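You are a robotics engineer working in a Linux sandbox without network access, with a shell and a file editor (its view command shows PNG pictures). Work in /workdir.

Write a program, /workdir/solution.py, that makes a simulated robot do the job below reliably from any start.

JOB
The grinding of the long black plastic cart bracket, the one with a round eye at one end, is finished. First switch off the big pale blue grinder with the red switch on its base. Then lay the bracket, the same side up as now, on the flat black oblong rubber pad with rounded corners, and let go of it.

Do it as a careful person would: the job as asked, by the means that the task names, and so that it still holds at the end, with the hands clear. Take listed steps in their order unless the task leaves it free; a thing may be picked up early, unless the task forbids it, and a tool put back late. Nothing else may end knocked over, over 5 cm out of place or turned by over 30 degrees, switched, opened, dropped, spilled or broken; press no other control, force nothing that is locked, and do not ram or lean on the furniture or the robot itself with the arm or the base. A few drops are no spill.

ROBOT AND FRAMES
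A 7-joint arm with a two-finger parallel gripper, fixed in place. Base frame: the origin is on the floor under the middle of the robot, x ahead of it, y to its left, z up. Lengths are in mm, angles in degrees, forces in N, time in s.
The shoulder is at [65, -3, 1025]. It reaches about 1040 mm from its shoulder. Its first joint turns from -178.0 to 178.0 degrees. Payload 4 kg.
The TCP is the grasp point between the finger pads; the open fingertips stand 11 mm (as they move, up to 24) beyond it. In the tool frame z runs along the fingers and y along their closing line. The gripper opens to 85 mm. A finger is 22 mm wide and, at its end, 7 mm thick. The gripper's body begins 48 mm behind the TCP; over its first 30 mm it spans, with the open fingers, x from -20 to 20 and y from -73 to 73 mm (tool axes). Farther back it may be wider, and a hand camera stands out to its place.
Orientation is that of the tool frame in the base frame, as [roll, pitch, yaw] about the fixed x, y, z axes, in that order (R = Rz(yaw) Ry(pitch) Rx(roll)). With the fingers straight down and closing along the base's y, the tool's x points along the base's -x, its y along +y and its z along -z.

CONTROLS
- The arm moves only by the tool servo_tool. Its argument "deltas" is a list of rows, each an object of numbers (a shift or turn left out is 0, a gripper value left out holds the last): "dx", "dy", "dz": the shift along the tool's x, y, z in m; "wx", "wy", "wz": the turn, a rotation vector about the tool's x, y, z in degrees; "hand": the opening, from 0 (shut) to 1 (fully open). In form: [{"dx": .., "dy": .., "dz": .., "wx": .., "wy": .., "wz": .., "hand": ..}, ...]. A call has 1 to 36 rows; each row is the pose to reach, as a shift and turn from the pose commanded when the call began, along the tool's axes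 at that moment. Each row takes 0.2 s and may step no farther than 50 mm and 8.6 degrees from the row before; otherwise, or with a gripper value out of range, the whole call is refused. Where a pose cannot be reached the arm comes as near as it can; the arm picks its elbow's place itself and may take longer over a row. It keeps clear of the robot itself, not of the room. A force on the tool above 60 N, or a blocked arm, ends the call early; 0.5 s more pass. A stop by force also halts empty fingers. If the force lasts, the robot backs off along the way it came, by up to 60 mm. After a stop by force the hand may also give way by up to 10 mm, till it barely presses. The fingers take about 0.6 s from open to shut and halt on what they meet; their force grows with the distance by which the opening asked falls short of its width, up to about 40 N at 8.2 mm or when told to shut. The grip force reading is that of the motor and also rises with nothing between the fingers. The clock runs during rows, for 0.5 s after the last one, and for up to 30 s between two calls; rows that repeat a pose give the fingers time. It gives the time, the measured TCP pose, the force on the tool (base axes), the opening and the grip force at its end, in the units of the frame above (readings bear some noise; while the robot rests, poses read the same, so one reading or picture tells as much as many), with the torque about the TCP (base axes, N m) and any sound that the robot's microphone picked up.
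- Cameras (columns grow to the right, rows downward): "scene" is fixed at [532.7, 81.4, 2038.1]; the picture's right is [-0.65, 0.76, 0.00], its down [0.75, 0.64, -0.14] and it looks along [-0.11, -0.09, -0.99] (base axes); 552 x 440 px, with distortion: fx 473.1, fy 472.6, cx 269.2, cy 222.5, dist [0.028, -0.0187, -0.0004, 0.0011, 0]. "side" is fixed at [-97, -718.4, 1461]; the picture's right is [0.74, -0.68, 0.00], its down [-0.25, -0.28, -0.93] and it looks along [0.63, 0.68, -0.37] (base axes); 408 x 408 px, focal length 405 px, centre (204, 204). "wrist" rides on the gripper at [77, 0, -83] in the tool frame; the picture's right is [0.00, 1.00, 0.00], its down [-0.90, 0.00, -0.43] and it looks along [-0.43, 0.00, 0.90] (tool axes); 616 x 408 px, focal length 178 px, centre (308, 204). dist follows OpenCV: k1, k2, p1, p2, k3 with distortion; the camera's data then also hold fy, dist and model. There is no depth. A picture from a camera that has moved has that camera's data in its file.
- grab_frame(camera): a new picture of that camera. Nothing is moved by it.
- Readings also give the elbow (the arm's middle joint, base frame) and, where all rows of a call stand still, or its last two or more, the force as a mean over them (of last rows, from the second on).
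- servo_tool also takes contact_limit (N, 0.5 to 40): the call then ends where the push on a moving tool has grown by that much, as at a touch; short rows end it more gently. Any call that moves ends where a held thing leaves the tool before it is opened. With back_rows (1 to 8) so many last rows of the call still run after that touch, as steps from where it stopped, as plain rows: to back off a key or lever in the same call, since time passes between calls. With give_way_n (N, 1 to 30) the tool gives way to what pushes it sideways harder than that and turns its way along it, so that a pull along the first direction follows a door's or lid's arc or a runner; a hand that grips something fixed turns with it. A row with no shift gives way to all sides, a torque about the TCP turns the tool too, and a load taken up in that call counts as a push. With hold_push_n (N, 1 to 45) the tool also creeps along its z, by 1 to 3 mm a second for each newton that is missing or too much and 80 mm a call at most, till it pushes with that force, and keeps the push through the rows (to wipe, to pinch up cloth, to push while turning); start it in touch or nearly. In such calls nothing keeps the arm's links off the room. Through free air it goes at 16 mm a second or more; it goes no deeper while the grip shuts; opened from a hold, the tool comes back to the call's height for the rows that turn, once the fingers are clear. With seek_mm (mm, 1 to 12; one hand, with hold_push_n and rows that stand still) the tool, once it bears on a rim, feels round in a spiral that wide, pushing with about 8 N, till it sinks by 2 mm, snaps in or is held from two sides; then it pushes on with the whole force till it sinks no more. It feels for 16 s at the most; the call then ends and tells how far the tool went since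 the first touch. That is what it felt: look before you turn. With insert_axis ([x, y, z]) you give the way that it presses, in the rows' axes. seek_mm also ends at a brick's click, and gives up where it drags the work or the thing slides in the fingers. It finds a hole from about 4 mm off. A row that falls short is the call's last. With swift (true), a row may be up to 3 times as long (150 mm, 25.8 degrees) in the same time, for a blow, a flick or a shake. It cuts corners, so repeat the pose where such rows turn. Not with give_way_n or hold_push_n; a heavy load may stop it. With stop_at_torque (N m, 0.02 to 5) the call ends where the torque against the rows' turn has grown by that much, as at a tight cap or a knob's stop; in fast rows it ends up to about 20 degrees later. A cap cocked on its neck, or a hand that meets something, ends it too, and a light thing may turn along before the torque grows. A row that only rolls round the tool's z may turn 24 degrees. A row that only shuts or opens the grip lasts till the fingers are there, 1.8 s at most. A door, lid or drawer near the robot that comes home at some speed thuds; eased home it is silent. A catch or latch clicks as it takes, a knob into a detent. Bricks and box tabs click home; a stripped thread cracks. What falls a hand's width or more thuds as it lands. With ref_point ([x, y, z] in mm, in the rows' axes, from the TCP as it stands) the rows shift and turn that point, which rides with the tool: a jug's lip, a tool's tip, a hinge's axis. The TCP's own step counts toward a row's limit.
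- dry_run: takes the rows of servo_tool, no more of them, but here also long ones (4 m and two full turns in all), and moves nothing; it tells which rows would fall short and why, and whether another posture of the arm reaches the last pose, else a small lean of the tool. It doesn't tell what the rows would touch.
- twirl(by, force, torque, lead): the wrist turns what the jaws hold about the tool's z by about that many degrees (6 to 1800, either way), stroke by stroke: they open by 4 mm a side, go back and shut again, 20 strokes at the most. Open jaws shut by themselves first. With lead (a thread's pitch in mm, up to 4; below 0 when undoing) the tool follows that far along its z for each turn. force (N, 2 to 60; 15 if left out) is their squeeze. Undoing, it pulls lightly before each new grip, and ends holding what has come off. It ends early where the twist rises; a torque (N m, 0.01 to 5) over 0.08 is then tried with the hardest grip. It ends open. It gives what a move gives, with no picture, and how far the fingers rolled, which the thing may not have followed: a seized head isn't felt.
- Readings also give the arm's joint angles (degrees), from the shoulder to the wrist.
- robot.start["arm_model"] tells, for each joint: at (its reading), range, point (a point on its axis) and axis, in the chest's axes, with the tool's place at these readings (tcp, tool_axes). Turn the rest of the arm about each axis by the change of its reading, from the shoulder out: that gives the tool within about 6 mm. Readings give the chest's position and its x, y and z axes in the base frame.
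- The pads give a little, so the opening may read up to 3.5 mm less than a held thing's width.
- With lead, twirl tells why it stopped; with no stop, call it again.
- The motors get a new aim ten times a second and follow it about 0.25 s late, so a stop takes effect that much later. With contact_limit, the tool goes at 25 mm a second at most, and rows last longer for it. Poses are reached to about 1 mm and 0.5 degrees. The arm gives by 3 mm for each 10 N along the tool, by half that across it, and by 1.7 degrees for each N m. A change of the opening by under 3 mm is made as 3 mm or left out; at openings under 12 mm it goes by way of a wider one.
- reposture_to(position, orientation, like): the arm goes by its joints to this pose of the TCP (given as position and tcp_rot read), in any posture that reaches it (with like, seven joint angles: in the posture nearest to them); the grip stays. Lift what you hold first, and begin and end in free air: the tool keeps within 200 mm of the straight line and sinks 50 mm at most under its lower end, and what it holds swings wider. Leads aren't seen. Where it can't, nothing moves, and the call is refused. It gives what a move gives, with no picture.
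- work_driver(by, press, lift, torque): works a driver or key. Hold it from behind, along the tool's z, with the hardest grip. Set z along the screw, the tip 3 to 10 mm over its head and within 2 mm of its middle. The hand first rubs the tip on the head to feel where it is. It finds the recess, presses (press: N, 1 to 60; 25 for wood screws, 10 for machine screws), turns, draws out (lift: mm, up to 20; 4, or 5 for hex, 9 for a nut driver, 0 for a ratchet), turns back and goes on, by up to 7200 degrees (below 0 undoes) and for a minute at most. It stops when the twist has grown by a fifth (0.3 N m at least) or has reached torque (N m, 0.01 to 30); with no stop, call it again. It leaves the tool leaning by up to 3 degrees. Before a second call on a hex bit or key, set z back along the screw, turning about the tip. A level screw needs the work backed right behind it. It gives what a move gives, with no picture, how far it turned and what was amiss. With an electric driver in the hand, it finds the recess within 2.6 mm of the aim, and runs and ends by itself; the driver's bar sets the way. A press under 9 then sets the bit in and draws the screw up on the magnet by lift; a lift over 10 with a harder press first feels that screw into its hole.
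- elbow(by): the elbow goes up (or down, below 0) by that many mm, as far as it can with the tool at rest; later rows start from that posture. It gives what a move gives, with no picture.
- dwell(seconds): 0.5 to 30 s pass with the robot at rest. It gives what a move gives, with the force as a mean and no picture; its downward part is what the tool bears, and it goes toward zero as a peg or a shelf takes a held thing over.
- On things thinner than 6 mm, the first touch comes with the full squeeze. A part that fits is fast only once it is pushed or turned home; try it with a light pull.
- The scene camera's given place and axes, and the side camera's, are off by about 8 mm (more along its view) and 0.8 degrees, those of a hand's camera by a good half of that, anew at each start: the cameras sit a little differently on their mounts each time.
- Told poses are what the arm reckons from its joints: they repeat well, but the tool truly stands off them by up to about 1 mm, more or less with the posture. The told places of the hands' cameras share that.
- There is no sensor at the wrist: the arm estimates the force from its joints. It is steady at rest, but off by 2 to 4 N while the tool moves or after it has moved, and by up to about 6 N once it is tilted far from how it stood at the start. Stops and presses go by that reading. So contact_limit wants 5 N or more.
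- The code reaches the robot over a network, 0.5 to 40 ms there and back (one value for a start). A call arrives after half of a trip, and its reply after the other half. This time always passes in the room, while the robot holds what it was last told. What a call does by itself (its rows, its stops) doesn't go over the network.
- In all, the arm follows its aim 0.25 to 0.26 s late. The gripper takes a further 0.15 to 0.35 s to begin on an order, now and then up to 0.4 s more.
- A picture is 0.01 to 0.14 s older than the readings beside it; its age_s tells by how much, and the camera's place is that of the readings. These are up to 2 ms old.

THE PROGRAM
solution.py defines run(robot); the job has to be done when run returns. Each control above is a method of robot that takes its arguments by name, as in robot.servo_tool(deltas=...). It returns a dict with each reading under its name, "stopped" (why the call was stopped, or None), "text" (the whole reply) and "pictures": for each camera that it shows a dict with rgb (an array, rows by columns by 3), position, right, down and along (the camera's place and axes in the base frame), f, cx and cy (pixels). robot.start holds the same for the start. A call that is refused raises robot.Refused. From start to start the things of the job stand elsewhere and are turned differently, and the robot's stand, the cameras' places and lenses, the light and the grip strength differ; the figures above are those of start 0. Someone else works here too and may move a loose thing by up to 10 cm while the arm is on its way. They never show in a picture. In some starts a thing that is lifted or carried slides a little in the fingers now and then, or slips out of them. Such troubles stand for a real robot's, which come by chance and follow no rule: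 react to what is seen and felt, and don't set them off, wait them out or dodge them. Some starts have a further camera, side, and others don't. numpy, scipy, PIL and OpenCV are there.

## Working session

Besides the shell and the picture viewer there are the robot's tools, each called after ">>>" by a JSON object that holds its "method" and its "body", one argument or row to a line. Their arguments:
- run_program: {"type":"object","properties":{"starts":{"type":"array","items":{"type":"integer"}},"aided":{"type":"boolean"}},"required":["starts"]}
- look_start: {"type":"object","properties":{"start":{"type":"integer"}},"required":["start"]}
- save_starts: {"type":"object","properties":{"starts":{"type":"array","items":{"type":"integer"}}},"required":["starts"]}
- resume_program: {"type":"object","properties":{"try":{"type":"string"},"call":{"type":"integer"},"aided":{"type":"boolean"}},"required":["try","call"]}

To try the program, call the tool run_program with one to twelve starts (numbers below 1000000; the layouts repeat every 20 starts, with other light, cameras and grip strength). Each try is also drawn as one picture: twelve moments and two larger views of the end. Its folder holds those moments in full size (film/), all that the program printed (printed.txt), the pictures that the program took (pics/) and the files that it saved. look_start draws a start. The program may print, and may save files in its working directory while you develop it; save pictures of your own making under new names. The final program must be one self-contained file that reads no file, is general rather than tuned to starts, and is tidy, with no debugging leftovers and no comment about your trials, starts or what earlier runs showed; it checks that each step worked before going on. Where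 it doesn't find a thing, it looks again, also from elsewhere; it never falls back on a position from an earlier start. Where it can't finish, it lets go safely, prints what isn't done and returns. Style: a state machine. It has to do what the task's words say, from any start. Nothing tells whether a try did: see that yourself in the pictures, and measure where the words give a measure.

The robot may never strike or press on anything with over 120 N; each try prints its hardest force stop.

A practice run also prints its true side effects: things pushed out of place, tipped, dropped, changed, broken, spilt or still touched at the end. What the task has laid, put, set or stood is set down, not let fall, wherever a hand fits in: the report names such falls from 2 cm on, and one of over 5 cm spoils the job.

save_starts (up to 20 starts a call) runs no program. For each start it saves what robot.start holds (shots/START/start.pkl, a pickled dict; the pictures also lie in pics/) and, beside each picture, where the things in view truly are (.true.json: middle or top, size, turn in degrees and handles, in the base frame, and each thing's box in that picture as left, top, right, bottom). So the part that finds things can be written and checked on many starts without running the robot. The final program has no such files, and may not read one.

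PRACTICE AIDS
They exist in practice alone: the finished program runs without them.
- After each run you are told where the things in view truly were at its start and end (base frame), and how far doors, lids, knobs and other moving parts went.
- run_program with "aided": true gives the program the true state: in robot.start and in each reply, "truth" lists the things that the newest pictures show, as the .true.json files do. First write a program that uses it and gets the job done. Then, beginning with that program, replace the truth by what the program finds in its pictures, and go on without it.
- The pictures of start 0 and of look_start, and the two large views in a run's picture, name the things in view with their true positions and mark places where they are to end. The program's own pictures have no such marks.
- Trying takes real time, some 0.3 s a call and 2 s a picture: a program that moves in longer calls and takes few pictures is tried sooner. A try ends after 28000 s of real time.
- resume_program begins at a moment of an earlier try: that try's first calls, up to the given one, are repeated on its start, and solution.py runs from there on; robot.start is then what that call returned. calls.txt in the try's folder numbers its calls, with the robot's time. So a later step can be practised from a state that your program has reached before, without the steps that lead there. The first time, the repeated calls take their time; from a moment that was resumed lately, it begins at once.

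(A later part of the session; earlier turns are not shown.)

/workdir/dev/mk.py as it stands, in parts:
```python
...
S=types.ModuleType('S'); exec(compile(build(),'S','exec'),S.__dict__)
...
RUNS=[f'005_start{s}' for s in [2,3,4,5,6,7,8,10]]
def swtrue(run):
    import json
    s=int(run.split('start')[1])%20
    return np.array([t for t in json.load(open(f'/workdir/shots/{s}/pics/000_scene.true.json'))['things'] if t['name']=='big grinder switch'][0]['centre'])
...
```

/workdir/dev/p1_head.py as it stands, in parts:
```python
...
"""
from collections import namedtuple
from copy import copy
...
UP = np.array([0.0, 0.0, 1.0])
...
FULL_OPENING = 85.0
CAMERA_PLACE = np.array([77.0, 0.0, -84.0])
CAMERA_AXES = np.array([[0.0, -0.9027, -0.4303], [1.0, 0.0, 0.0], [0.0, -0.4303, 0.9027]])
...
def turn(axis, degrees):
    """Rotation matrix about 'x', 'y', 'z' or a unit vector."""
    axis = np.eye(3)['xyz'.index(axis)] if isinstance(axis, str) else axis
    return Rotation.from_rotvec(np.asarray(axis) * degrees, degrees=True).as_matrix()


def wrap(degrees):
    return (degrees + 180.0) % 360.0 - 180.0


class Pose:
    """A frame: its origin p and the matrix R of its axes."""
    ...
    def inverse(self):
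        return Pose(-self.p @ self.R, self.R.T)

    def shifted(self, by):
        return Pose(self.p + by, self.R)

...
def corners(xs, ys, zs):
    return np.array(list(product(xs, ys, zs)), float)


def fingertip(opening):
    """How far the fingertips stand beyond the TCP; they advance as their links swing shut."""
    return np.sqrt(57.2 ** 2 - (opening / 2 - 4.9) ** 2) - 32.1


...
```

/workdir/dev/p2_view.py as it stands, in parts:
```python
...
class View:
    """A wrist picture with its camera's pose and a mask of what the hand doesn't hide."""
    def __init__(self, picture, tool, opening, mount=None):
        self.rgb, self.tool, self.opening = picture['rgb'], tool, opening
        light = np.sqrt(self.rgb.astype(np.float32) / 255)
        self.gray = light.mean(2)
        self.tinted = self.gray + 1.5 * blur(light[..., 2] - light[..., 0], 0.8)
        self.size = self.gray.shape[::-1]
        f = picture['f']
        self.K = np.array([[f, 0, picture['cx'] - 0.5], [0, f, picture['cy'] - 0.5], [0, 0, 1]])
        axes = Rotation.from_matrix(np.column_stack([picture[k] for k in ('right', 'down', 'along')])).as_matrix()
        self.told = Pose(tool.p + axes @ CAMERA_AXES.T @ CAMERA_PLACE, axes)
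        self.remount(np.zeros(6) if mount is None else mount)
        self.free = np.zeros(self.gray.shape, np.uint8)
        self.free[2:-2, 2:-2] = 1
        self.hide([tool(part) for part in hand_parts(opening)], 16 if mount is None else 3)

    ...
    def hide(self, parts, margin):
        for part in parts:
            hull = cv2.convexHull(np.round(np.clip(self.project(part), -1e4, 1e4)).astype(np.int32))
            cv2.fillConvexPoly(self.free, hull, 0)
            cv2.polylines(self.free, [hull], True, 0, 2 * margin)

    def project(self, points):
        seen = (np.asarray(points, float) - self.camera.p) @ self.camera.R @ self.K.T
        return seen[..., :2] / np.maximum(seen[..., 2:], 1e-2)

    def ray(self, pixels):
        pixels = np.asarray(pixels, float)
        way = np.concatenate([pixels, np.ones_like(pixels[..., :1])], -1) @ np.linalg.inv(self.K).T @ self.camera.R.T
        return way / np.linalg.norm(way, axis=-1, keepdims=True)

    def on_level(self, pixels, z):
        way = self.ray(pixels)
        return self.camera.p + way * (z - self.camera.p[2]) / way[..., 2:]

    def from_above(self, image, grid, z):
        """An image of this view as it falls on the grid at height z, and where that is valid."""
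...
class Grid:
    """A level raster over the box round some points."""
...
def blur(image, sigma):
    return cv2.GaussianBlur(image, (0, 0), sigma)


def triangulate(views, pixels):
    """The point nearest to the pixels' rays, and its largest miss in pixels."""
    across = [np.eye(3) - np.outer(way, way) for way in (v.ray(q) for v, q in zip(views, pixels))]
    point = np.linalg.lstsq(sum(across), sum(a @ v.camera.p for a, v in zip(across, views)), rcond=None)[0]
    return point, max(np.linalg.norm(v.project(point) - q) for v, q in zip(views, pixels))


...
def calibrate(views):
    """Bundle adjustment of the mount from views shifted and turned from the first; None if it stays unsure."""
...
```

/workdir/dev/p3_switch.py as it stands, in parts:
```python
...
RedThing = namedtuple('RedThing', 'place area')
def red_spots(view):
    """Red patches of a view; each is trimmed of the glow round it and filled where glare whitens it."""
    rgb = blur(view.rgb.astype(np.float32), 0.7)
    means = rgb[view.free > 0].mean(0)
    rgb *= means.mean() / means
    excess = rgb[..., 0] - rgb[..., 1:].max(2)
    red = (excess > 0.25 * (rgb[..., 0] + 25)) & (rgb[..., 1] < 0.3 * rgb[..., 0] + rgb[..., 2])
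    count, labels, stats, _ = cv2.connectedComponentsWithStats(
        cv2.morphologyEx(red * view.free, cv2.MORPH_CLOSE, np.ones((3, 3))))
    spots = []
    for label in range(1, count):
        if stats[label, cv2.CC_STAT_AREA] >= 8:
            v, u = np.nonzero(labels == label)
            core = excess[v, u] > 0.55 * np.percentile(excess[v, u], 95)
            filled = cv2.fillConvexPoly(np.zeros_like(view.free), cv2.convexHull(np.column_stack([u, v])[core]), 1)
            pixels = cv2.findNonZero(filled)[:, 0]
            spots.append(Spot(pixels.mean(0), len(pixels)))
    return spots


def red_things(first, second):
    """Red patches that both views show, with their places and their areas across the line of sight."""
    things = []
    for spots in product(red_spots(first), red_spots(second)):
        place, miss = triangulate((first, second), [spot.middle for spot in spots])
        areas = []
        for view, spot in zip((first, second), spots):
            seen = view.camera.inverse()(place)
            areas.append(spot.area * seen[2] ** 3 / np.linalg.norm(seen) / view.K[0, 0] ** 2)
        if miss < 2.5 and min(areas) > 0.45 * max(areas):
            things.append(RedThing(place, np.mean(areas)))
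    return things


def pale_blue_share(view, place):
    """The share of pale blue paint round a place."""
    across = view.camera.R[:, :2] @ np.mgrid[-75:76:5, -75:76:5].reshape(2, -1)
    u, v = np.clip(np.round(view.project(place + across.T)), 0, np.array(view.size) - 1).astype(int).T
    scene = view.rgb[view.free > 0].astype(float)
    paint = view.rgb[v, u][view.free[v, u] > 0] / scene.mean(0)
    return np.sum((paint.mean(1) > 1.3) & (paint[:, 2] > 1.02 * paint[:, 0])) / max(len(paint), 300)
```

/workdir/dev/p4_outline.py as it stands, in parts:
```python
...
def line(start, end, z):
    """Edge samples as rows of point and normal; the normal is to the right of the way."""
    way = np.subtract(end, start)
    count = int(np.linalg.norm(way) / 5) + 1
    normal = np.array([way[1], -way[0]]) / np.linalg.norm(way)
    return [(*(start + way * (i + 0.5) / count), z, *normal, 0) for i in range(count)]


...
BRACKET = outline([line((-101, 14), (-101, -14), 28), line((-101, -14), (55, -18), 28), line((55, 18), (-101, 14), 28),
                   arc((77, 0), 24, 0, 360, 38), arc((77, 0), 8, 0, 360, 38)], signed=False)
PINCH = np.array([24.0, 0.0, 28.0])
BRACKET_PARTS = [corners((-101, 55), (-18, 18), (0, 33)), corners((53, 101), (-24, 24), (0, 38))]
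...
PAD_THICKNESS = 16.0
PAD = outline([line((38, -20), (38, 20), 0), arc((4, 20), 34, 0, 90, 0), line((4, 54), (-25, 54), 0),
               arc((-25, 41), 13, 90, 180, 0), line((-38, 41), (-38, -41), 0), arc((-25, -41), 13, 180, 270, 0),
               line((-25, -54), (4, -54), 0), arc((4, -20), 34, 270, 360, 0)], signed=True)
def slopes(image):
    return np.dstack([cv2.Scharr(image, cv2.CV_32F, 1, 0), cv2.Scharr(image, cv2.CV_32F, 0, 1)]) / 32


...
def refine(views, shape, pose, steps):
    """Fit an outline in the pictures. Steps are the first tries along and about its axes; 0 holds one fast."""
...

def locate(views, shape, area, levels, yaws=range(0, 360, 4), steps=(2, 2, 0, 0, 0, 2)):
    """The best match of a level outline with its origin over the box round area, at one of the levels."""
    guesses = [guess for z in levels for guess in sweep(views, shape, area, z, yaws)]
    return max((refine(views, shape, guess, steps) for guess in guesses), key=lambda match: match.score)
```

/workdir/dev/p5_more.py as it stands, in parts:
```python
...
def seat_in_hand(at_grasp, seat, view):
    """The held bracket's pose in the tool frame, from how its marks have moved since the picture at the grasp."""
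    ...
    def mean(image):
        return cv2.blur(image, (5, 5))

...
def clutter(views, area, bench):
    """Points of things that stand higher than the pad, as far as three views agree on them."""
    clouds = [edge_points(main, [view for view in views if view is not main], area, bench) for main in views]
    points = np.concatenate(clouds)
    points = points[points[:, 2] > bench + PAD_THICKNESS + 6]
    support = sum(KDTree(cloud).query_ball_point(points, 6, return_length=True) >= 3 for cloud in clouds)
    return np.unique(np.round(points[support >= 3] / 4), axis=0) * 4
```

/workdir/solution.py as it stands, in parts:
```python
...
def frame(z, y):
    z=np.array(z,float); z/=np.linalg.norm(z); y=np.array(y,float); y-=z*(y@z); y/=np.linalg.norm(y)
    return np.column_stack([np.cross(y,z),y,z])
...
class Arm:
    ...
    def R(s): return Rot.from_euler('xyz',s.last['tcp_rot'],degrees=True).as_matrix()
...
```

```bash
cd /workdir/dev; python3 - <<'E'
s=open('p3_switch.py').read()
a=s.index('def red_things'); b=s.index('def pale_blue_share')
s=s[:a]+'''def red_things(first, second):
    """Red patches that both views show, with their places and their areas across the line of sight."""
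    things = []
    for spots in product(red_spots(first), red_spots(second)):
        place, miss = triangulate((first, second), [spot.middle for spot in spots])
        areas = [spot.area * view.pixel_area(place) for view, spot in zip((first, second), spots)]
        if miss < 2.5 and min(areas) > 0.45 * max(areas):
            things.append(RedThing(place, np.mean(areas)))
    return things


'''+s[b:]+'''

def big_grinder_switch(views):
    """The place of a small red thing on a pale blue base, under the motor's big red warning label; or None."""
    def has_label(view, place):
        label = place + (15, 0, 105)
        return any(spot.area * view.pixel_area(label) > 1000 and np.linalg.norm(view.ray(spot.middle) - view.ray(view.project(label))) < 0.16
                   for spot in red_spots(view))

    def blueness(place):
        return np.mean([pale_blue_share(view, place) for view in views])

    places = [thing.place for thing in red_things(*views)
              if 70 < thing.area < 500 and blueness(thing.place) > 0.25 and any(has_label(view, thing.place) for view in views)]
    return max(places, key=blueness, default=None)


def front_heading(view, place):
    """The yaw, from -45 to 45, of the level edges round a place: those of the bench and the grinder's foot."""
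    flat, valid = view.from_above(view.gray, Grid(place, 200), place[2])
    slope = slopes(blur(flat, 1)) @ (1, 1j)
    weight = np.minimum(np.abs(slope), 0.03) ** 2 * cv2.erode(valid, np.ones((7, 7)))
    votes = np.bincount(np.round(np.angle(slope, deg=True)).astype(int).ravel() % 90, weight.ravel(), 90)
    return (np.argmax(votes + np.roll(votes, 1) + np.roll(votes, -1)) + 45.0) % 90 - 45
'''
open('p3_switch.py','w').write(s)
s=open('p2_view.py').read()
s=s.replace('''    def on_level(self, pixels, z):
        way = self.ray(pixels)
        return self.camera.p + way * (z - self.camera.p[2]) / way[..., 2:]
''','''    def pixel_area(self, place):
        """The area that one pixel covers at a place, across the line of sight."""
        seen = self.camera.inverse()(place)
        return seen[2] ** 3 / np.linalg.norm(seen) / self.K[0, 0] ** 2
''')
s=s.replace("self.rgb, self.tool, self.opening = picture['rgb'], tool, opening","self.rgb, self.tool = picture['rgb'], tool")
open('p2_view.py','w').write(s)
s=open('p4_outline.py').read()
s=s.replace("PINCH = np.array([24.0, 0.0, 28.0])","PINCH = np.array([24.0, 0.0, 31.0])")
open('p4_outline.py','w').write(s)
E
cat > t1.py <<'E'
from mk import *
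for run in RUNS+['003_start0','003_start9','004_start1']:
    a,b=view(run,'s0'),view(run,'s1'); sw=swtrue(run)
    p=S.big_grinder_switch([a,b])
    print(run,None if p is None else (p-sw).round(),[S.front_heading(v,sw) for v in views(run,['c0','c1','c3','c5'])])
E
python3 t1.py
cat > p6_arm.py <<'E'


# ---------------------------------------------------------------- moving

SHOULDER = np.array([60.0, 0.0, 1025.0])
WRIST = np.array([0.0, 0.0, -309.5])
WRIST_REACH = 724.0
DOWN = np.diag([-1.0, 1.0, -1.0])


class Trouble(Exception):
    """A step didn't go as planned."""


class Slipped(Trouble):
    """The bracket has left the fingers."""


def camera_at(place, R):
    """The tool's pose that puts the camera at a place."""
    return Pose(place - R @ CAMERA_PLACE, R)


def overreach(tool):
    return np.linalg.norm(tool(WRIST) - SHOULDER) - WRIST_REACH


def within_reach(tool):
    """The pose, drawn in along -x as far as the arm's length asks."""
    while overreach(tool) > 0 and tool(WRIST)[0] > 200:
        tool = tool.shifted((-5, 0, 0))
    return tool


class Arm:
    """The robot's controls in terms of poses; every move checks that it arrived and that nothing was lost."""

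    def __init__(self, robot):
        self.robot, self.reading, self.mount, self.holding = robot, robot.start, None, False

    @property
    def tool(self):
        return Pose(self.reading['position'], Rotation.from_euler('xyz', self.reading['tcp_rot'], degrees=True).as_matrix())

    @property
    def opening(self):
        return self.reading['gripper_width']

    @property
    def force(self):
        return np.array(self.reading['wrist_force'])

    def call(self, control, **arguments):
        try:
            self.reading = control(**arguments)
        except self.robot.Refused as refusal:
            raise Trouble(f'a move was refused ({refusal})') from refusal
        if self.holding and self.opening < 20:
            self.holding = False
            raise Slipped('the bracket slipped out of the fingers')

    def servo(self, goal, step, **options):
        """Go straight towards a pose, by rows of at most step mm, till it is reached or a call is stopped."""
        count = 37
        while count > 36:
            way = self.tool.inverse() * goal
            spin = Rotation.from_matrix(way.R).as_rotvec(degrees=True)
            count = int(max(np.linalg.norm(way.p) / step, np.linalg.norm(spin) / 7.5)) + 1
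            rows = np.outer(np.arange(1, count + 1) / count, np.append(way.p / 1000, spin))[:36]
            self.call(self.robot.servo_tool, **options,
                      deltas=[dict(zip(('dx', 'dy', 'dz', 'wx', 'wy', 'wz'), row)) for row in rows.tolist()])
            if self.reading['stopped'] or np.linalg.norm((self.tool.inverse() * goal).p) > np.linalg.norm(way.p):
                break

    def move(self, goal, step=40):
        self.servo(goal, step)
        left = self.tool.inverse() * goal
        if self.reading['stopped'] or np.linalg.norm(left.p) > 8 or Rotation.from_matrix(left.R).magnitude() > 0.07:
            raise Trouble(f"a move ended short ({self.reading['stopped'] or 'out of reach'})")

    def feel(self, goal, step=3, limit=8):
        """Creep towards a pose; True if something pushed back on the way."""
        free, way = self.force, goal.p - self.tool.p
        for _ in range(4):
            self.servo(goal, step, contact_limit=limit)
            if (free - self.force) @ way > 0.6 * limit * np.linalg.norm(way):
                return True
            if not self.reading['stopped']:
                break
        return False

    def swing_to(self, goal):
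        """Go by the joints, high above the bench, into an upright posture with the last joint off its stops."""
        bearing = np.degrees(np.arctan2(*goal(WRIST)[1::-1]))
        roll = wrap(180 - bearing + np.degrees(np.arctan2(-goal.R[0, 1], goal.R[1, 1])))
        self.call(self.robot.reposture_to, position=goal.p.tolist(), like=[bearing, 10, 0, 70, 0, 80, roll],
                  orientation=Rotation.from_matrix(goal.R).as_euler('xyz', degrees=True).tolist())
        self.move(goal)

    def open(self, width):
        self.holding = False
        self.call(self.robot.servo_tool, deltas=[{'hand': width / FULL_OPENING}] * 3)

    def shut(self):
        self.open(0.0)

    def look(self, tool=None):
        if tool is not None:
            self.move(tool)
        return View(self.robot.grab_frame(camera='wrist')['pictures']['wrist'], self.tool, self.opening, self.mount)
E
cat > p7_job.py <<'E'


# ---------------------------------------------------------------- room for the hand

# The grinder's frame: the origin in the middle of its switch as it stands when on, x towards its back, z up.
BENCH_LEVEL, REST_LEVEL = -52.0, 82.0
PADDLE_ON, PADDLE_OFF = np.array([-5.0, 0.0, 3.5]), np.array([-1.5, 0.0, -8.0])
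GRINDER_TOPS = np.concatenate([corners(range(x, 200, 12), range(y0, y1, 12), (z,)) for x, y0, y1, z in (
    (32, -270, -140, 278), (5, -245, -165, 213), (12, -165, 200, 195), (-65, -242, -167, REST_LEVEL))])

# Balls (x, y, z, radius) round the hand in the tool frame and round the bracket in its own.
HAND_BALLS = np.array([(0, -32, 8, 14), (0, 32, 8, 14), (0, -32, -18, 16), (0, 32, -18, 16), (0, -42, -55, 26),
                       (0, 42, -55, 26), (77, -22, -90, 24), (77, 22, -90, 24), (0, 0, -105, 45), (0, 0, -160, 48),
                       (0, 0, -215, 48), (0, 0, -270, 50)], float)
BRACKET_BALLS = np.array([(x, 0, 14, 18) for x in range(-86, 60, 18)] + [(77, 0, 14, 24)], float)


def gaps(balls, pose, tops):
    """For each point, taken as the top of a post, the gap to the nearest ball."""
    away = pose(balls[:, :3])[:, None] - tops
    away[..., 2] = np.maximum(away[..., 2], 0)
    return (np.linalg.norm(away, axis=2) - balls[:, 3:]).min(0)


def crowding(bracket, seat, tops):
    """A cost that grows as the held bracket and the hand near what stands about, or the arm's reach ends."""
    tool = bracket * seat.inverse()
    gap = np.minimum(gaps(BRACKET_BALLS, bracket, tops), gaps(HAND_BALLS, tool, tops))
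    return np.sum(np.clip(1 - gap / 25, 0, 1) ** 2) + 10 * max(overreach(tool), 0)


# ---------------------------------------------------------------- the job

# Attitudes of the tool in the grinder's frame.
FACING = turn('y', -38) @ DOWN
PRESSING = turn('y', -25) @ DOWN
OVERHEAD = turn('z', 90) @ turn('y', 30) @ DOWN

SWING_HEIGHT = 1320.0
GRASP_OPENING = 56.0
SURE_PAD, SURE_BRACKET = 0.68, 0.8

# Places of the camera in the grinder's frame; each further set is tried when the one before showed nothing.
GATE = (-75, -330, 280)
BENCH_LOOKS = [[GATE, (20, -420, 270), (-70, -500, 280), (20, -580, 260)],
               [(-30, -440, 330), (70, -520, 330), (-50, -620, 320), (50, -720, 310)]]
REST_LOOKS = [[(-80, -200, 300), (-95, -130, 285)], [(-130, -230, 310), (-140, -100, 300)]]


class Job:
    """A state machine: each state is a method that does one step, checks it and returns the next state."""

    def __init__(self, robot):
        self.arm = Arm(robot)
        self.visits = Counter()
        self.switched_off = self.laid = False
        self.grinder = self.paddle = self.pad = self.tops = self.bracket = None
        self.at_grasp = self.first_seat = self.seat = self.place = None

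    def run(self):
        state = self.find_grinder
        while state is not None:
            self.visits[state] += 1
            try:
                if self.visits[state] > 5:
                    raise Trouble(f'{state.__name__} was tried too often')
                state = state()
            except Slipped as trouble:
                print(trouble)
                state = self.back_off
            except Trouble as trouble:
                print(trouble)
                state = self.give_up
        print('Done.' if self.laid else 'Not done: ' + ('' if self.switched_off else 'switching the grinder off, ')
              + 'laying the bracket on the pad.')

    def attempt(self, state, choices):
        """The choice for this visit to a state."""
        return choices[(self.visits[state] - 1) % len(choices)]

    # ---- the switch

    def find_grinder(self):
        arm = self.arm
        y, heading = self.attempt(self.find_grinder, [(250, 0), (-200, -25), (420, 25), (150, 10), (-400, -50)])
        attitude = turn('z', heading) @ FACING
        stations = [camera_at(np.array([220.0, y + side, 1210.0]), attitude) for side in (-50, 50)]
        here = arm.tool.p
        arm.move(Pose([min(here[0], 320), here[1], SWING_HEIGHT], arm.tool.R))
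        arm.swing_to(Pose([*stations[0].p[:2], SWING_HEIGHT], attitude))
        switch = big_grinder_switch([arm.look(station) for station in stations])
        if switch is None:
            return self.find_grinder
        self.grinder = Pose(switch - PADDLE_ON, turn('z', heading))
        return self.calibrate_camera

    def calibrate_camera(self):
        eye = np.array(self.attempt(self.calibrate_camera, [(-230, 0, 130), (-260, -40, 160), (-240, 40, 170)]), float)
        rolled = FACING @ turn(CAMERA_AXES[:, 2], 60)
        shots = [(eye, FACING), (eye + (0, 50, 0), FACING), (eye, rolled), (eye, turn('z', -35) @ FACING)]
        views = [self.arm.look(self.grinder * camera_at(*shot)) for shot in shots]
        self.arm.mount = calibrate(views)
        if self.arm.mount is None:
            return self.calibrate_camera
        heading = self.grinder.yaw + (front_heading(views[0], self.grinder.p) - self.grinder.yaw + 45) % 90 - 45
        self.grinder = Pose(self.grinder.p, turn('z', heading))
        return self.inspect_switch

    def inspect_switch(self):
        """Seen from the front and above, the paddle shows only its end when on, and its whole top when off."""
        back = self.attempt(self.inspect_switch, [-170, -170, -185, -200])
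        views = [self.arm.look(self.grinder * camera_at(np.array([back, y, 80]), FACING)) for y in (-30, 70)]
        paddles = [thing for thing in red_things(*views)
                   if 70 < thing.area < 500 and np.linalg.norm(thing.place - self.grinder.p) < 45]
        if len(paddles) != 1:
            return self.inspect_switch
        self.switched_off = paddles[0].area > 235
        offset = PADDLE_OFF if self.switched_off else PADDLE_ON
        self.grinder = Pose(paddles[0].place - self.grinder.R @ offset, self.grinder.R)
        return self.leave_switch if self.switched_off else self.press_switch

    def press_switch(self):
        def tip_at(*place):
            return self.grinder * Pose(place - fingertip(0) * PRESSING[:, 2], PRESSING)

        arm = self.arm
        x = self.attempt(self.press_switch, [-14, -10, -17])
        arm.shut()
        arm.move(tip_at(-60, 0, 40))
        arm.move(tip_at(x, 0, 24), step=20)
        arm.servo(tip_at(x, 0, -9), 5, contact_limit=15)
        arm.move(tip_at(-20, 0, 25), step=20)
        arm.move(tip_at(-60, 0, 40))
        arm.open(FULL_OPENING)
        return self.inspect_switch

    def leave_switch(self):
        height = SWING_HEIGHT - self.grinder.p[2]
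        self.arm.move(self.grinder * Pose((-200, 30, 150), FACING))
        self.arm.move(self.grinder * Pose((-230, 30, height), FACING))
        self.arm.swing_to(self.grinder * Pose((-230, -300, height), OVERHEAD))
        return self.find_pad

    # ---- finding the pad and the bracket

    def glide(self, goal):
        """Move the empty hand above the bench, round the grinder's corner if the way leads past it."""
        gate = self.grinder * camera_at(np.array(GATE), OVERHEAD)
        along = [(gate.inverse()(pose.p) @ OVERHEAD.T)[1] for pose in (self.arm.tool, goal)]
        if min(along) < -20 and max(along) > 20:
            self.arm.move(gate)
        self.arm.move(goal)

    def look_down(self, places):
        views = []
        for place in places:
            self.glide(within_reach(self.grinder * camera_at(np.array(place, float), OVERHEAD)))
            views.append(self.arm.look())
        return views

    def bench_area(self):
        return self.grinder(corners((-70, 350), (-850, -280), (0,)))

    def find_pad(self):
        views = self.look_down(self.attempt(self.find_pad, BENCH_LOOKS))
        match = locate(views, PAD, self.bench_area(), [self.grinder.p[2] + BENCH_LEVEL + PAD_THICKNESS],
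                       range(0, 360, 6), (2, 2, 2, 0, 0, 2))
        if match.score < SURE_PAD:
            return self.find_pad
        self.pad = match.pose
        tops = clutter(views, [self.pad.p - 300, self.pad.p + 300], self.pad.p[2] - PAD_THICKNESS)
        beside_pad = (np.abs(self.pad.inverse()(tops)[:, :2]) > (46, 62)).any(1)
        self.tops = np.concatenate([tops[beside_pad], self.grinder(GRINDER_TOPS)])
        return self.find_bracket

    def find_bracket(self):
        views = self.look_down(self.attempt(self.find_bracket, REST_LOOKS))
        rest = self.grinder(corners((-110, 0), (-310, -100), (REST_LEVEL,)))
        match = locate(views, BRACKET, rest, rest[:1, 2], range(0, 360, 3), (2, 2, 3, 0, 0, 1.5))
        if match.score < SURE_BRACKET:
            return self.find_bracket
        self.bracket = match.pose
        return self.grasp

    # ---- moving the bracket

    def grasp(self):
        arm = self.arm
        grip = Pose(PINCH, turn('y', 30) @ DOWN)
        arm.open(GRASP_OPENING)
        self.glide(self.bracket * grip * Pose((0, 0, -60)))
        match = refine([arm.look()], BRACKET, self.bracket, (2, 2, 0, 0, 0, 1))
        if match.score < SURE_BRACKET or np.linalg.norm(match.pose.p - self.bracket.p) > 8:
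            return self.back_off
        self.bracket = match.pose
        if arm.feel(self.bracket * grip, step=5) and np.linalg.norm(arm.tool.p - self.bracket(PINCH)) > 5:
            return self.back_off
        arm.shut()
        if not 28 < arm.opening < 42:
            return self.back_off
        arm.holding = True
        self.at_grasp = arm.look()
        self.first_seat = self.seat = arm.tool.inverse() * self.bracket
        return self.lift

    def back_off(self):
        self.arm.open(GRASP_OPENING)
        self.arm.move(self.arm.tool * Pose((0, 0, -80)))
        self.arm.open(FULL_OPENING)
        return self.find_bracket

    def lift(self):
        """Off the tool rest, the hand leans away from the wheel's guards till it is past them."""
        arm, grinder = self.arm, self.grinder
        arm.move(arm.tool.shifted(14 * UP), step=5)
        held = grinder.inverse() * arm.tool
        leaning = Pose(held.p + (-5, 0, 0), turn('y', -20) @ held.R)
        arm.move(grinder * leaning)
        arm.move(grinder * Pose((leaning.p[0], -375, leaning.p[2]), leaning.R), step=25)
        arm.move(grinder * Pose((0, -430, 60), held.R), step=25)
        return self.aim

    def choose_place(self):
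        """The bracket's pose on the pad that leaves most room, nearest to the pad's middle and the bench's line."""
        def candidate(yaw, x, y):
            return Pose(self.pad.p, self.grinder.R @ turn('z', 90 + yaw)) * Pose((x - 5, y, 0))

        def cost(choice):
            yaw, x, y = choice
            return crowding(candidate(*choice), self.seat, self.tops) + (yaw / 25) ** 2 + (x ** 2 + y ** 2) / 8 ** 2

        return candidate(*min(product(range(-60, 61, 5), (-12, -6, 0, 6, 12), (-10, 0, 10)), key=cost))

    def carry_to(self, bracket):
        self.arm.move(within_reach(bracket * self.seat.inverse()), step=25)

    def look_past_bracket(self):
        """A view with the bracket masked, which also tells how far it has slid in the fingers."""
        view = self.arm.look()
        match = seat_in_hand(self.at_grasp, self.first_seat, view)
        if match.score > 0.5:
            self.seat = match.pose
        view.hide([(view.tool * self.seat)(part) for part in BRACKET_PARTS], 3)
        return view

    def aim(self):
        """Make sure from close by that the pad still lies where it was seen."""
        self.place = self.choose_place()
        beside = [self.place * Pose((30, side, 45)) for side in (-40, 40)]
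        self.carry_to(min(beside, key=lambda pose: round(crowding(pose, self.seat, self.tops))))
        match = refine([self.look_past_bracket()], PAD, self.pad, (2, 2, 0, 0, 0, 2))
        if match.score < 0.5 or np.linalg.norm(match.pose.p - self.pad.p) > 7:
            return self.follow_pad
        return self.set_down

    def follow_pad(self):
        views = []
        for side in (-50, 50):
            self.carry_to(self.place * Pose((60, side, 130)))
            views.append(self.look_past_bracket())
        match = locate(views, PAD, [self.pad.p - 130, self.pad.p + 130], self.pad.p[2:], range(0, 360, 6), (2, 2, 0, 0, 0, 2))
        if match.score < SURE_PAD:
            return self.follow_pad
        self.pad = match.pose
        return self.aim

    def set_down(self):
        arm = self.arm
        self.carry_to(self.place.shifted(20 * UP))
        self.look_past_bracket()
        goal = self.place * self.seat.inverse()
        arm.move(goal.shifted(10 * UP), step=5)
        if not arm.feel(goal.shifted(-9 * UP), step=2) or arm.tool.p[2] > goal.p[2] + 7:
            self.carry_to(self.place.shifted(45 * UP))
            return self.follow_pad
        return self.release

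    def release(self):
        arm = self.arm
        self.bracket = arm.tool * self.seat
        arm.move(arm.tool.shifted(1.5 * UP))
        arm.open(GRASP_OPENING)
        arm.move(arm.tool * Pose((0, 0, -80)), step=20)
        arm.open(FULL_OPENING)
        return self.check_result

    def check_result(self):
        x, y, _ = self.grinder.inverse()(self.bracket.p)
        views = self.look_down([(x + 10, y + 50, 220), (x - 60, y + 40, 230)])
        bracket = locate(views, BRACKET, [self.bracket.p - 30, self.bracket.p + 30], self.pad.p[2:],
                         self.bracket.yaw + np.arange(-15, 16, 3), (2, 2, 3, 0, 2, 1.5))
        for view in views:
            view.hide([bracket.pose(part) for part in BRACKET_PARTS], 2)
        pad = refine(views, PAD, self.pad, (2, 2, 0, 0, 0, 2))
        off = pad.pose.inverse()(bracket.pose.p)
        self.laid = (bracket.score > SURE_BRACKET and pad.score > 0.5 and np.hypot(*off[:2]) < 28
                     and abs(off[2]) < 6 and bracket.pose.tilt < 6)
        return None if self.laid else self.give_up

    def give_up(self):
        return None


def run(robot):
    Job(robot).run()
E
sed -i 's/from collections import namedtuple/from collections import Counter, namedtuple/' p1_head.py
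python3 - <<'E'
s=open('/workdir/dev/p4_outline.py').read()
s=s.replace("def locate(views, shape, area, levels, yaws=range(0, 360, 4), steps=(2, 2, 0, 0, 0, 2)):","def locate(views, shape, area, levels, yaws, steps):")
open('/workdir/dev/p4_outline.py','w').write(s)
E
cat > z_debug.py <<'E'


# ================= DEV ONLY
import pickle as _pk, time as _tm
def _note(*x): open('log.txt','a').write('# '+' '.join(map(str,x))+'\n')
def _f(p): return '%s yaw %.1f tilt %.1f'%(np.round(p.p,1).tolist(),p.yaw,p.tilt)
_call=Arm.call
def _c(self,control,**k):
    try: _call(self,control,**k)
    finally:
        l=self.reading
        open('log.txt','a').write(' '.join(str(l.get(k)) for k in ['t','position','tcp_rot','wrist_force','moment','gripper_width','grip_force','joint angles','stopped'])+str([x for x in l['text'].split('\n') if x.split(':')[0] not in ('t','position','tcp_rot','wrist_force','moment','gripper_width','grip_force','joint angles','elbow','chest position','chest axes') and not x.startswith('joints allow')])+'\n')
Arm.call=_c
_n=[0]
def _look(self,tool=None):
    if tool is not None: self.move(tool)
    r=self.robot.grab_frame(camera='wrist'); pic=r['pictures']['wrist']
    _pk.dump(dict(pic=pic,p=self.tool.p,R=self.tool.R,truth=r.get('truth'),w=self.opening,m=self.mount),open('v%02d.pkl'%_n[0],'wb'))
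    _note('view',_n[0],[(t['name'][:8],t['centre'],t.get('yaw'),t.get('tilt')) for t in r.get('truth') or [] if t['name'] in ('cracked cart bracket','rubber pad')]); _n[0]+=1
    return View(pic,self.tool,self.opening,self.mount)
Arm.look=_look
def _wrapf(name,show):
    f=globals()[name]
    def g(*a,**k):
        _depth[0]+=1
        try: r=f(*a,**k)
        finally: _depth[0]-=1
        if not _depth[0]: _note(name,show(r,a))
        return r
    globals()[name]=g
_depth=[0]
_wrapf('locate',lambda r,a:('pad ' if a[1] is PAD else 'bracket ')+'%.2f %s'%(r.score,_f(r.pose)))
_wrapf('refine',lambda r,a:('pad ' if a[1] is PAD else 'bracket ' if a[1] is BRACKET else 'other ')+'%.2f %s'%(r.score,_f(r.pose)))
_wrapf('seat_in_hand',lambda r,a:'%.2f %s'%(r.score,_f(Pose(-PINCH)*a[1].inverse()*r.pose*Pose(PINCH))))
_wrapf('calibrate',lambda r,a:None if r is None else r.round(2).tolist())
_wrapf('big_grinder_switch',lambda r,a:None if r is None else r.round(1).tolist())
_wrapf('red_things',lambda r,a:[(t.place.round(1).tolist(),round(t.area)) for t in r if 70<t.area<500][:3])
def _wraps(name):
    f=getattr(Job,name)
    def g(self,*a):
        _note('STATE',name); r=f(self,*a)
        if name=='inspect_switch': _note('grinder',_f(self.grinder))
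        if name=='aim': _note('place',_f(self.place),'crowd %.1f'%crowding(self.place,self.seat,self.tops))
        if name=='find_pad' and self.tops is not None: np.save('tops.npy',self.tops)
        return r
    g.__name__=name; setattr(Job,name,g)
for _s in ['find_grinder','calibrate_camera','inspect_switch','press_switch','leave_switch','find_pad','find_bracket','search_bench','grasp','back_off','lift','aim','follow_pad','set_down','release','check_result','give_up']:
    if hasattr(Job,_s): _wraps(_s)
E
cat > build.sh <<'E'
#!/bin/bash
cd /workdir/dev
if [ "$1" = final ]; then cat p[0-9]_*.py > ../solution.py; else cat p[0-9]_*.py z_debug.py $2 > ../solution.py; fi
python3 -c "import ast;ast.parse(open('/workdir/solution.py').read())"; wc -l ../solution.py
E
chmod +x build.sh; ./build.sh
```

```text
005_start2 [-7. -1.  1.] [np.float64(0.0), np.float64(0.0), np.float64(-1.0), np.float64(0.0)]
005_start3 [-6.  1.  9.] [np.float64(0.0), np.float64(0.0), np.float64(-1.0), np.float64(0.0)]
005_start4 [ 5. -0. -2.] [np.float64(0.0), np.float64(-1.0), np.float64(-1.0), np.float64(0.0)]
005_start5 [-6.  3.  3.] [np.float64(0.0), np.float64(-1.0), np.float64(0.0), np.float64(0.0)]
005_start6 [-6. -3.  8.] [np.float64(0.0), np.float64(-1.0), np.float64(0.0), np.float64(1.0)]
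005_start7 None [np.float64(1.0), np.float64(0.0), np.float64(0.0), np.float64(1.0)]
005_start8 [-12.  -2.  10.] [np.float64(1.0), np.float64(1.0), np.float64(0.0), np.float64(1.0)]
005_start10 [0. 2. 4.] [np.float64(0.0), np.float64(0.0), np.float64(0.0), np.float64(0.0)]
003_start0 [ 2. -5.  8.] [np.float64(-1.0), np.float64(-1.0), np.float64(0.0), np.float64(0.0)]
003_start9 [ 4. -5. -2.] [np.float64(1.0), np.float64(0.0), np.float64(1.0), np.float64(0.0)]
004_start1 [ 2. -4.  5.] [np.float64(0.0), np.float64(0.0), np.float64(0.0), np.float64(1.0)]
943 ../solution.py
```

```bash
cd /workdir/dev; wc -l p[0-9]_*.py z_debug.py; cat > t13.py <<'E'
from mk import *
run='005_start7'; a,b=view(run,'s0'),view(run,'s1'); sw=swtrue(run)
for v in (a,b):
    q=v.project(sw); print(q,[(s.middle.round(1),s.area,round(s.area*v.pixel_area(sw))) for s in S.red_spots(v) if np.linalg.norm(s.middle-q)<70])
ims=[]
for v in (a,b):
    u,w=np.round(v.project(sw)).astype(int); ims.append(cv2.resize(v.rgb[w-25:w+75,u-50:u+50,::-1],None,fx=5,fy=5,interpolation=0))
cv2.imwrite('/workdir/pics/a.png',np.hstack(ims))
E
python3 t13.py
```

```text
   80 p1_head.py
  144 p2_view.py
   70 p3_switch.py
  117 p4_outline.py
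   69 p5_more.py
  110 p6_arm.py
  305 p7_job.py
   48 z_debug.py
  943 total
[317.33 187.59] [(array([326.7, 228.7]), 325, 2280)]
[278.96 188.35] [(array([278.3, 188.2]), 30, 208), (array([285., 230.]), 299, 2074)]
```

View /workdir/pics/a.png

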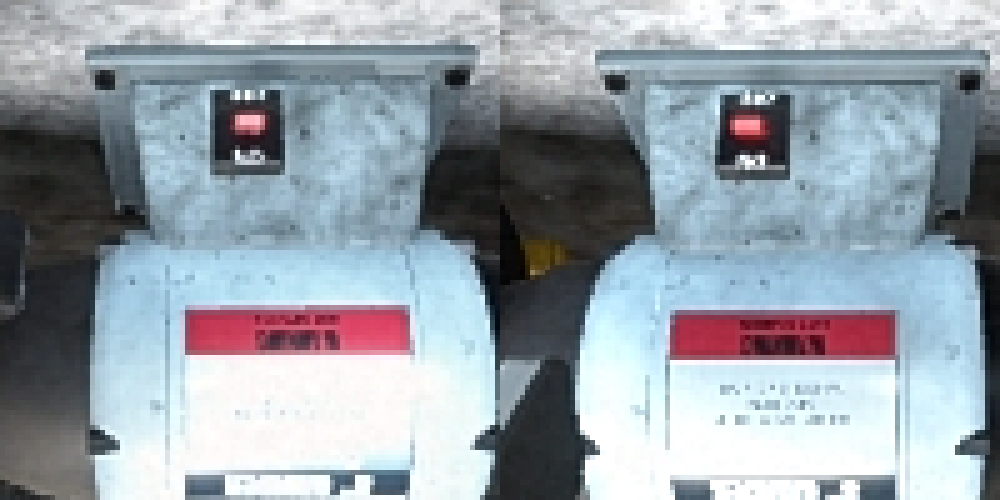

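```bash
cd /workdir/dev; python3 - <<'E'
s=open('p3_switch.py').read()
s=s.replace("red = (excess > 0.25 * (rgb[..., 0] + 25))","red = (excess > np.minimum(0.25 * (rgb[..., 0] + 25), 35))")
a=s.index('def red_things'); b=s.index('def pale_blue_share')
s=s[:a]+'''def switch_sized_things(views):
    """Small red patches that two of the views show, with their places and their areas across the line of sight."""
    things = []
    for (first, firsts), (second, seconds) in combinations([(view, red_spots(view)) for view in views], 2):
        for a, b in product(firsts, seconds):
            place, miss = triangulate((first, second), (a.middle, b.middle))
            areas = a.area * first.pixel_area(place), b.area * second.pixel_area(place)
            if miss < 2.5 and min(areas) > 0.45 * max(areas) and 70 < np.mean(areas) < 500:
                things.append(RedThing(place, np.mean(areas)))
    return things


'''+s[b:]
a=s.index('def big_grinder_switch'); b=s.index('def front_heading')
s=s[:a]+'''def big_grinder_switch(views):
    """The place of a small red thing on a pale blue base, under the motor's big red warning label; or None."""
    def has_label(view, label):
        way = view.ray(view.project(label))
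        return any(spot.area * view.pixel_area(label) > 1000 and np.linalg.norm(view.ray(spot.middle) - way) < 0.16
                   for spot in red_spots(view))

    def blueness(place):
        return np.mean([pale_blue_share(view, place) for view in views])

    places = [thing.place for thing in switch_sized_things(views)
              if blueness(thing.place) > 0.25 and any(has_label(view, thing.place + (15, 0, 105)) for view in views)]
    return min(places, key=lambda place: sum(np.linalg.norm(place - other) for other in places), default=None)


'''+s[b:]
open('p3_switch.py','w').write(s)
s=open('p7_job.py').read()
s=s.replace("for side in (-50, 50)]\n        here","for side in (-80, 0, 80)]\n        here")
s=s.replace("""        paddles = [thing for thing in red_things(*views)
                   if 70 < thing.area < 500 and np.linalg.norm(thing.place - self.grinder.p) < 45]
""","""        paddles = [thing for thing in switch_sized_things(views) if np.linalg.norm(thing.place - self.grinder.p) < 45]
""")
open('p7_job.py','w').write(s)
s=open('z_debug.py').read()
s=s.replace("'red_things'","'switch_sized_things'")
open('z_debug.py','w').write(s)
E
cat > t1.py <<'E'
from mk import *
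for run in RUNS+['003_start0','003_start9','004_start1']:
    a,b=view(run,'s0'),view(run,'s1'); sw=swtrue(run)
    p=S.big_grinder_switch([a,b])
    print(run,None if p is None else (p-sw).round(),end=' ')
    for names in (['w0','w1'],['x0','x1']):
        if run[:3]=='003' and names[0]=='x0': continue
        print([((t.place-sw).round(1),round(t.area)) for t in S.switch_sized_things(views(run,names)) if np.linalg.norm(t.place-sw)<45],end=' ')
    print()
E
python3 t1.py; ./build.sh
```

```text
005_start2 [-7. -1.  1.] [(array([-3. , -0.5,  2.4]), 149)] [(array([-0. , -0.4, -8.2]), 343)] 
005_start3 [-6.  1.  9.] [(array([-6.8, -0.4,  3.9]), 142)] [(array([-2.5, -0.6, -7.8]), 309)] 
005_start4 [ 5. -0. -2.] [(array([-6.6,  0.7,  4.5]), 140)] [(array([-0.2,  1. , -8.9]), 331)] 
005_start5 [-6.  3.  3.] [(array([ 1.5, -0.4,  0.3]), 134)] [(array([  4.4,  -0.2, -10.5]), 315)] 
005_start6 [-6. -3.  8.] [(array([-7.7, -0.5,  5. ]), 130)] [(array([-1.2, -0.2, -7.9]), 329)] 
005_start7 [ 1. -2. -1.] [(array([-3.9,  1.8,  1.7]), 162)] [(array([-1.8,  1.9, -9.5]), 339)] 
005_start8 [-12.  -2.  10.] [(array([-5.8,  0.3,  3.7]), 152)] [(array([-2.1,  0.4, -7.6]), 322)] 
005_start10 [0. 2. 4.] [(array([-7.2, -1.6,  5.3]), 143)] [(array([-3.4, -0.8, -5.9]), 333)] 
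003_start0 [ 1. -5.  8.] [(array([-8.2, -0.5,  4. ]), 132)] 
003_start9 [ 4. -5. -2.] [(array([-3.5,  0.2,  3.2]), 171)] 
004_start1 [ 2. -4.  5.] [(array([-4.1, -0.2,  3.3]), 155)] [(array([-0.8, -0.1, -7.8]), 322)] 
943 ../solution.py
```

>>> {"method": "run_program", "body": {
  "starts": [5,6,12,16],
  "aided": true
}}

```text
start 5: the program ran to its end; ended at 2 s after 1 calls; force stops 0; side effects: none; picture: runs/006_start5/film.png
truly, at the start (base frame, mm): big grinder switch middle [623.0, 225.0, 952.0], turned to 25.0 degrees (shut -25.0, open 25.0); cracked cart bracket middle [575.0, 21.0, 1053.0], turned -90.0 degrees; rubber pad middle [663.0, -416.0, 908.0], turned -98.0 degrees; drill bit middle [598.0, -181.0, 902.0], turned 6.0 degrees; drill bit middle [600.0, -187.0, 902.0], turned 6.0 degrees; drill bit middle [601.0, -194.0, 902.0], turned 6.0 degrees; drill bit middle [602.0, -200.0, 902.0], turned 6.0 degrees; drill bit middle [603.0, -207.0, 902.0], turned 6.0 degrees; drill bit middle [604.0, -214.0, 902.0], turned 6.0 degrees; drill bit middle [606.0, -220.0, 902.0], turned 6.0 degrees
truly, at the end (base frame, mm): big grinder switch middle [623.0, 225.0, 952.0], turned to 25.0 degrees (shut -25.0, open 25.0); cracked cart bracket middle [575.0, 21.0, 1053.0], turned -90.0 degrees; rubber pad middle [663.0, -416.0, 908.0], turned -98.0 degrees
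truly, parts that move: big grinder switch turns from -25 (shut) to 25 (open) degrees: 25 at the start, 25 to 25 on the way, 25 at the end
a move ended short (out of reach)
Not done: switching the grinder off, laying the bracket on the pad.

start 6: the program ran to its end; ended at 1 s after 1 calls; force stops 0; side effects: none; picture: runs/006_start6/film.png
truly, at the start (base frame, mm): big grinder switch middle [523.0, 225.0, 952.0], turned to 25.0 degrees (shut -25.0, open 25.0); cracked cart bracket middle [475.0, 21.0, 1053.0], turned -90.0 degrees; rubber pad middle [564.0, -388.0, 908.0], turned -178.0 degrees; drill bit middle [503.0, -207.0, 902.0], turned 6.0 degrees; drill bit middle [502.0, -200.0, 902.0], turned 6.0 degrees; drill bit middle [504.0, -214.0, 902.0], turned 6.0 degrees; drill bit middle [501.0, -194.0, 902.0], turned 6.0 degrees; drill bit middle [506.0, -220.0, 902.0], turned 6.0 degrees; drill bit middle [500.0, -187.0, 902.0], turned 6.0 degrees; drill bit middle [498.0, -181.0, 902.0], turned 6.0 degrees; big grinder right eye shield middle [611.0, 20.0, 1199.0], turned to 160.0 degrees (shut -48.0, open 160.0)
truly, at the end (base frame, mm): big grinder switch middle [523.0, 225.0, 952.0], turned to 25.0 degrees (shut -25.0, open 25.0); cracked cart bracket middle [475.0, 21.0, 1053.0], turned -90.0 degrees; rubber pad middle [564.0, -388.0, 908.0], turned -178.0 degrees; big grinder right eye shield middle [611.0, 20.0, 1199.0], turned to 160.0 degrees (shut -48.0, open 160.0); drill bit middle [503.0, -207.0, 902.0], turned 6.0 degrees; drill bit middle [502.0, -200.0, 902.0], turned 6.0 degrees; drill bit middle [504.0, -214.0, 902.0], turned 6.0 degrees; drill bit middle [501.0, -194.0, 902.0], turned 6.0 degrees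; drill bit middle [506.0, -220.0, 902.0], turned 6.0 degrees; drill bit middle [500.0, -187.0, 902.0], turned 6.0 degrees; drill bit middle [498.0, -181.0, 902.0], turned 6.0 degrees
truly, parts that move: big grinder switch turns from -25 (shut) to 25 (open) degrees: 25 at the start, 25 to 25 on the way, 25 at the end; big grinder right eye shield turns from -48 (shut) to 160 (open) degrees: 160 at the start, 160 to 160 on the way, 160 at the end
a move ended short (out of reach)
Not done: switching the grinder off, laying the bracket on the pad.

start 12: the program ran to its end; ended at 1 s after 1 calls; force stops 0; side effects: none; picture: runs/006_start12/film.png
truly, at the start (base frame, mm): big grinder switch middle [573.0, 225.0, 952.0], turned to 25.0 degrees (shut -25.0, open 25.0); cracked cart bracket middle [525.0, 21.0, 1053.0], turned -90.0 degrees; rubber pad middle [578.0, -321.0, 908.0], turned -49.0 degrees; big grinder right eye shield middle [661.0, 20.0, 1199.0], turned to 160.0 degrees (shut -48.0, open 160.0); coarse grinding wheel middle [670.0, 20.0, 1062.0], turned to 128631.5 degrees (shut 0.0, open 360.0); backing pad middle [585.0, -22.0, 912.0], turned -90.0 degrees; drill bit middle [548.0, -181.0, 902.0], turned 6.0 degrees; drill bit middle [550.0, -187.0, 902.0], turned 6.0 degrees; drill bit middle [551.0, -194.0, 902.0], turned 6.0 degrees; drill bit middle [552.0, -201.0, 902.0], turned 6.0 degrees; drill bit middle [553.0, -207.0, 902.0], turned 6.0 degrees; drill bit middle [554.0, -214.0, 902.0], turned 6.0 degrees; drill bit middle [556.0, -220.0, 902.0], turned 6.0 degrees
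truly, at the end (base frame, mm): big grinder switch middle [573.0, 225.0, 952.0], turned to 25.0 degrees (shut -25.0, open 25.0); cracked cart bracket middle [525.0, 21.0, 1053.0], turned -90.0 degrees; rubber pad middle [578.0, -321.0, 908.0], turned -49.0 degrees; big grinder right eye shield middle [661.0, 20.0, 1199.0], turned to 160.0 degrees (shut -48.0, open 160.0); coarse grinding wheel middle [670.0, 20.0, 1062.0], turned to 157114.3 degrees (shut 0.0, open 360.0); backing pad middle [585.0, -22.0, 912.0], turned -90.0 degrees
truly, parts that move: big grinder switch turns from -25 (shut) to 25 (open) degrees: 25 at the start, 25 to 25 on the way, 25 at the end; big grinder right eye shield turns from -48 (shut) to 160 (open) degrees: 160 at the start, 160 to 160 on the way, 160 at the end; coarse grinding wheel turns from 0 (shut) to 360 (open) degrees: 128632 at the start, 128632 to 157114 on the way, 157114 at the end
a move ended short (out of reach)
Not done: switching the grinder off, laying the bracket on the pad.

start 16: the program ran to its end; ended at 1 s after 1 calls; force stops 0; side effects: none; picture: runs/006_start16/film.png
truly, at the start (base frame, mm): big grinder switch middle [573.0, 225.0, 952.0], turned to 25.0 degrees (shut -25.0, open 25.0); cracked cart bracket middle [525.0, 21.0, 1053.0], turned -90.0 degrees; rubber pad middle [627.0, -411.0, 908.0], turned -90.0 degrees; drill bit middle [548.0, -181.0, 902.0], turned 6.0 degrees; drill bit middle [550.0, -187.0, 902.0], turned 6.0 degrees; drill bit middle [551.0, -194.0, 902.0], turned 6.0 degrees; drill bit middle [552.0, -201.0, 902.0], turned 6.0 degrees; drill bit middle [553.0, -207.0, 902.0], turned 6.0 degrees; drill bit middle [554.0, -214.0, 902.0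], turned 6.0 degrees; drill bit middle [556.0, -220.0, 902.0], turned 6.0 degrees; big grinder right eye shield middle [661.0, 20.0, 1199.0], turned to 160.0 degrees (shut -48.0, open 160.0)
truly, at the end (base frame, mm): big grinder switch middle [573.0, 225.0, 952.0], turned to 25.0 degrees (shut -25.0, open 25.0); cracked cart bracket middle [525.0, 21.0, 1053.0], turned -90.0 degrees; rubber pad middle [627.0, -411.0, 908.0], turned -90.0 degrees; big grinder right eye shield middle [661.0, 20.0, 1199.0], turned to 160.0 degrees (shut -48.0, open 160.0)
truly, parts that move: big grinder switch turns from -25 (shut) to 25 (open) degrees: 25 at the start, 25 to 25 on the way, 25 at the end; big grinder right eye shield turns from -48 (shut) to 160 (open) degrees: 160 at the start, 160 to 160 on the way, 160 at the end
a move ended short (out of reach)
Not done: switching the grinder off, laying the bracket on the pad.
```

```bash
cd /workdir; for s in 5 6 12 16; do cat runs/006_start$s/log.txt | cut -c1-420; done
```

```text
# STATE find_grinder
1.5 [315.1, -205.8, 1279.5] [180.0, 0.0, 180.0] [-3.1, 0.1, 0.8] [-0.22, -0.34, -0.07] 85.0 0.1 [-37.1, 6.7, 2.6, 55.6, -0.3, 117.7, -140.5] None['out of reach, approached as far as the arm can: row 2 (row 2: joint 6 at its end (1 is at the shoulder); short by 10.0 mm and 0.0 degrees)']
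# STATE give_up
# STATE find_grinder
1.3 [285.0, -245.3, 1277.5] [180.0, -0.1, 179.9] [1.1, -0.4, -0.8] [0.13, 0.08, -0.07] 85.3 0.0 [-28.4, 7.2, 24.6, 55.9, -3.3, 117.5, -128.8] None['out of reach, approached as far as the arm can: row 1 (row 1: joint 6 at its end (1 is at the shoulder); short by 9.0 mm and 0.0 degrees)']
# STATE give_up
# STATE find_grinder
1.4 [343.1, 26.5, 1281.8] [179.9, 0.2, 180.0] [-0.5, 1.7, -1.2] [-0.33, 0.09, -0.12] 85.1 0.1 [84.2, -3.6, 74.1, 63.3, 3.8, 117.5, 171.6] None['out of reach, approached as far as the arm can: row 2 (row 2: joint 6 at its end (1 is at the shoulder); short by 9.0 mm and 0.0 degrees)']
# STATE give_up
# STATE find_grinder
1.2 [301.5, -224.4, 1278.9] [-179.9, 0.1, -179.9] [-0.9, -0.6, -0.3] [0.11, -0.12, -0.16] 85.3 0.0 [-44.5, 7.0, -1.7, 55.4, 0.2, 117.6, -137.0] None['out of reach, approached as far as the arm can: row 2 (row 2: joint 6 at its end (1 is at the shoulder); short by 10.0 mm and 0.0 degrees)']
# STATE give_up
```

```bash
cd /workdir/dev; python3 - <<'E'
s=open('p7_job.py').read()
s=s.replace("SWING_HEIGHT = 1320.0","SWING_HEIGHT = 1250.0")
s=s.replace("""        arm.move(Pose([min(here[0], 320), here[1], SWING_HEIGHT], arm.tool.R))
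        arm.swing_to(Pose([*stations[0].p[:2], SWING_HEIGHT], attitude))
""","""        arm.servo(Pose([min(here[0], 300), here[1], SWING_HEIGHT], arm.tool.R), 40)
        arm.swing_to(Pose([300, stations[0].p[1], SWING_HEIGHT], attitude))
""")
s=s.replace("(-230, 30, height)","(-240, 0, height)").replace("(-230, -300, height)","(-230, -330, height)")
open('p7_job.py','w').write(s)
s=open('p6_arm.py').read()
s=s.replace("Go by the joints, high above the bench, into","Go by the joints, in the free air before the bench, into")
open('p6_arm.py','w').write(s)
E
./build.sh
```

```text
943 ../solution.py
```

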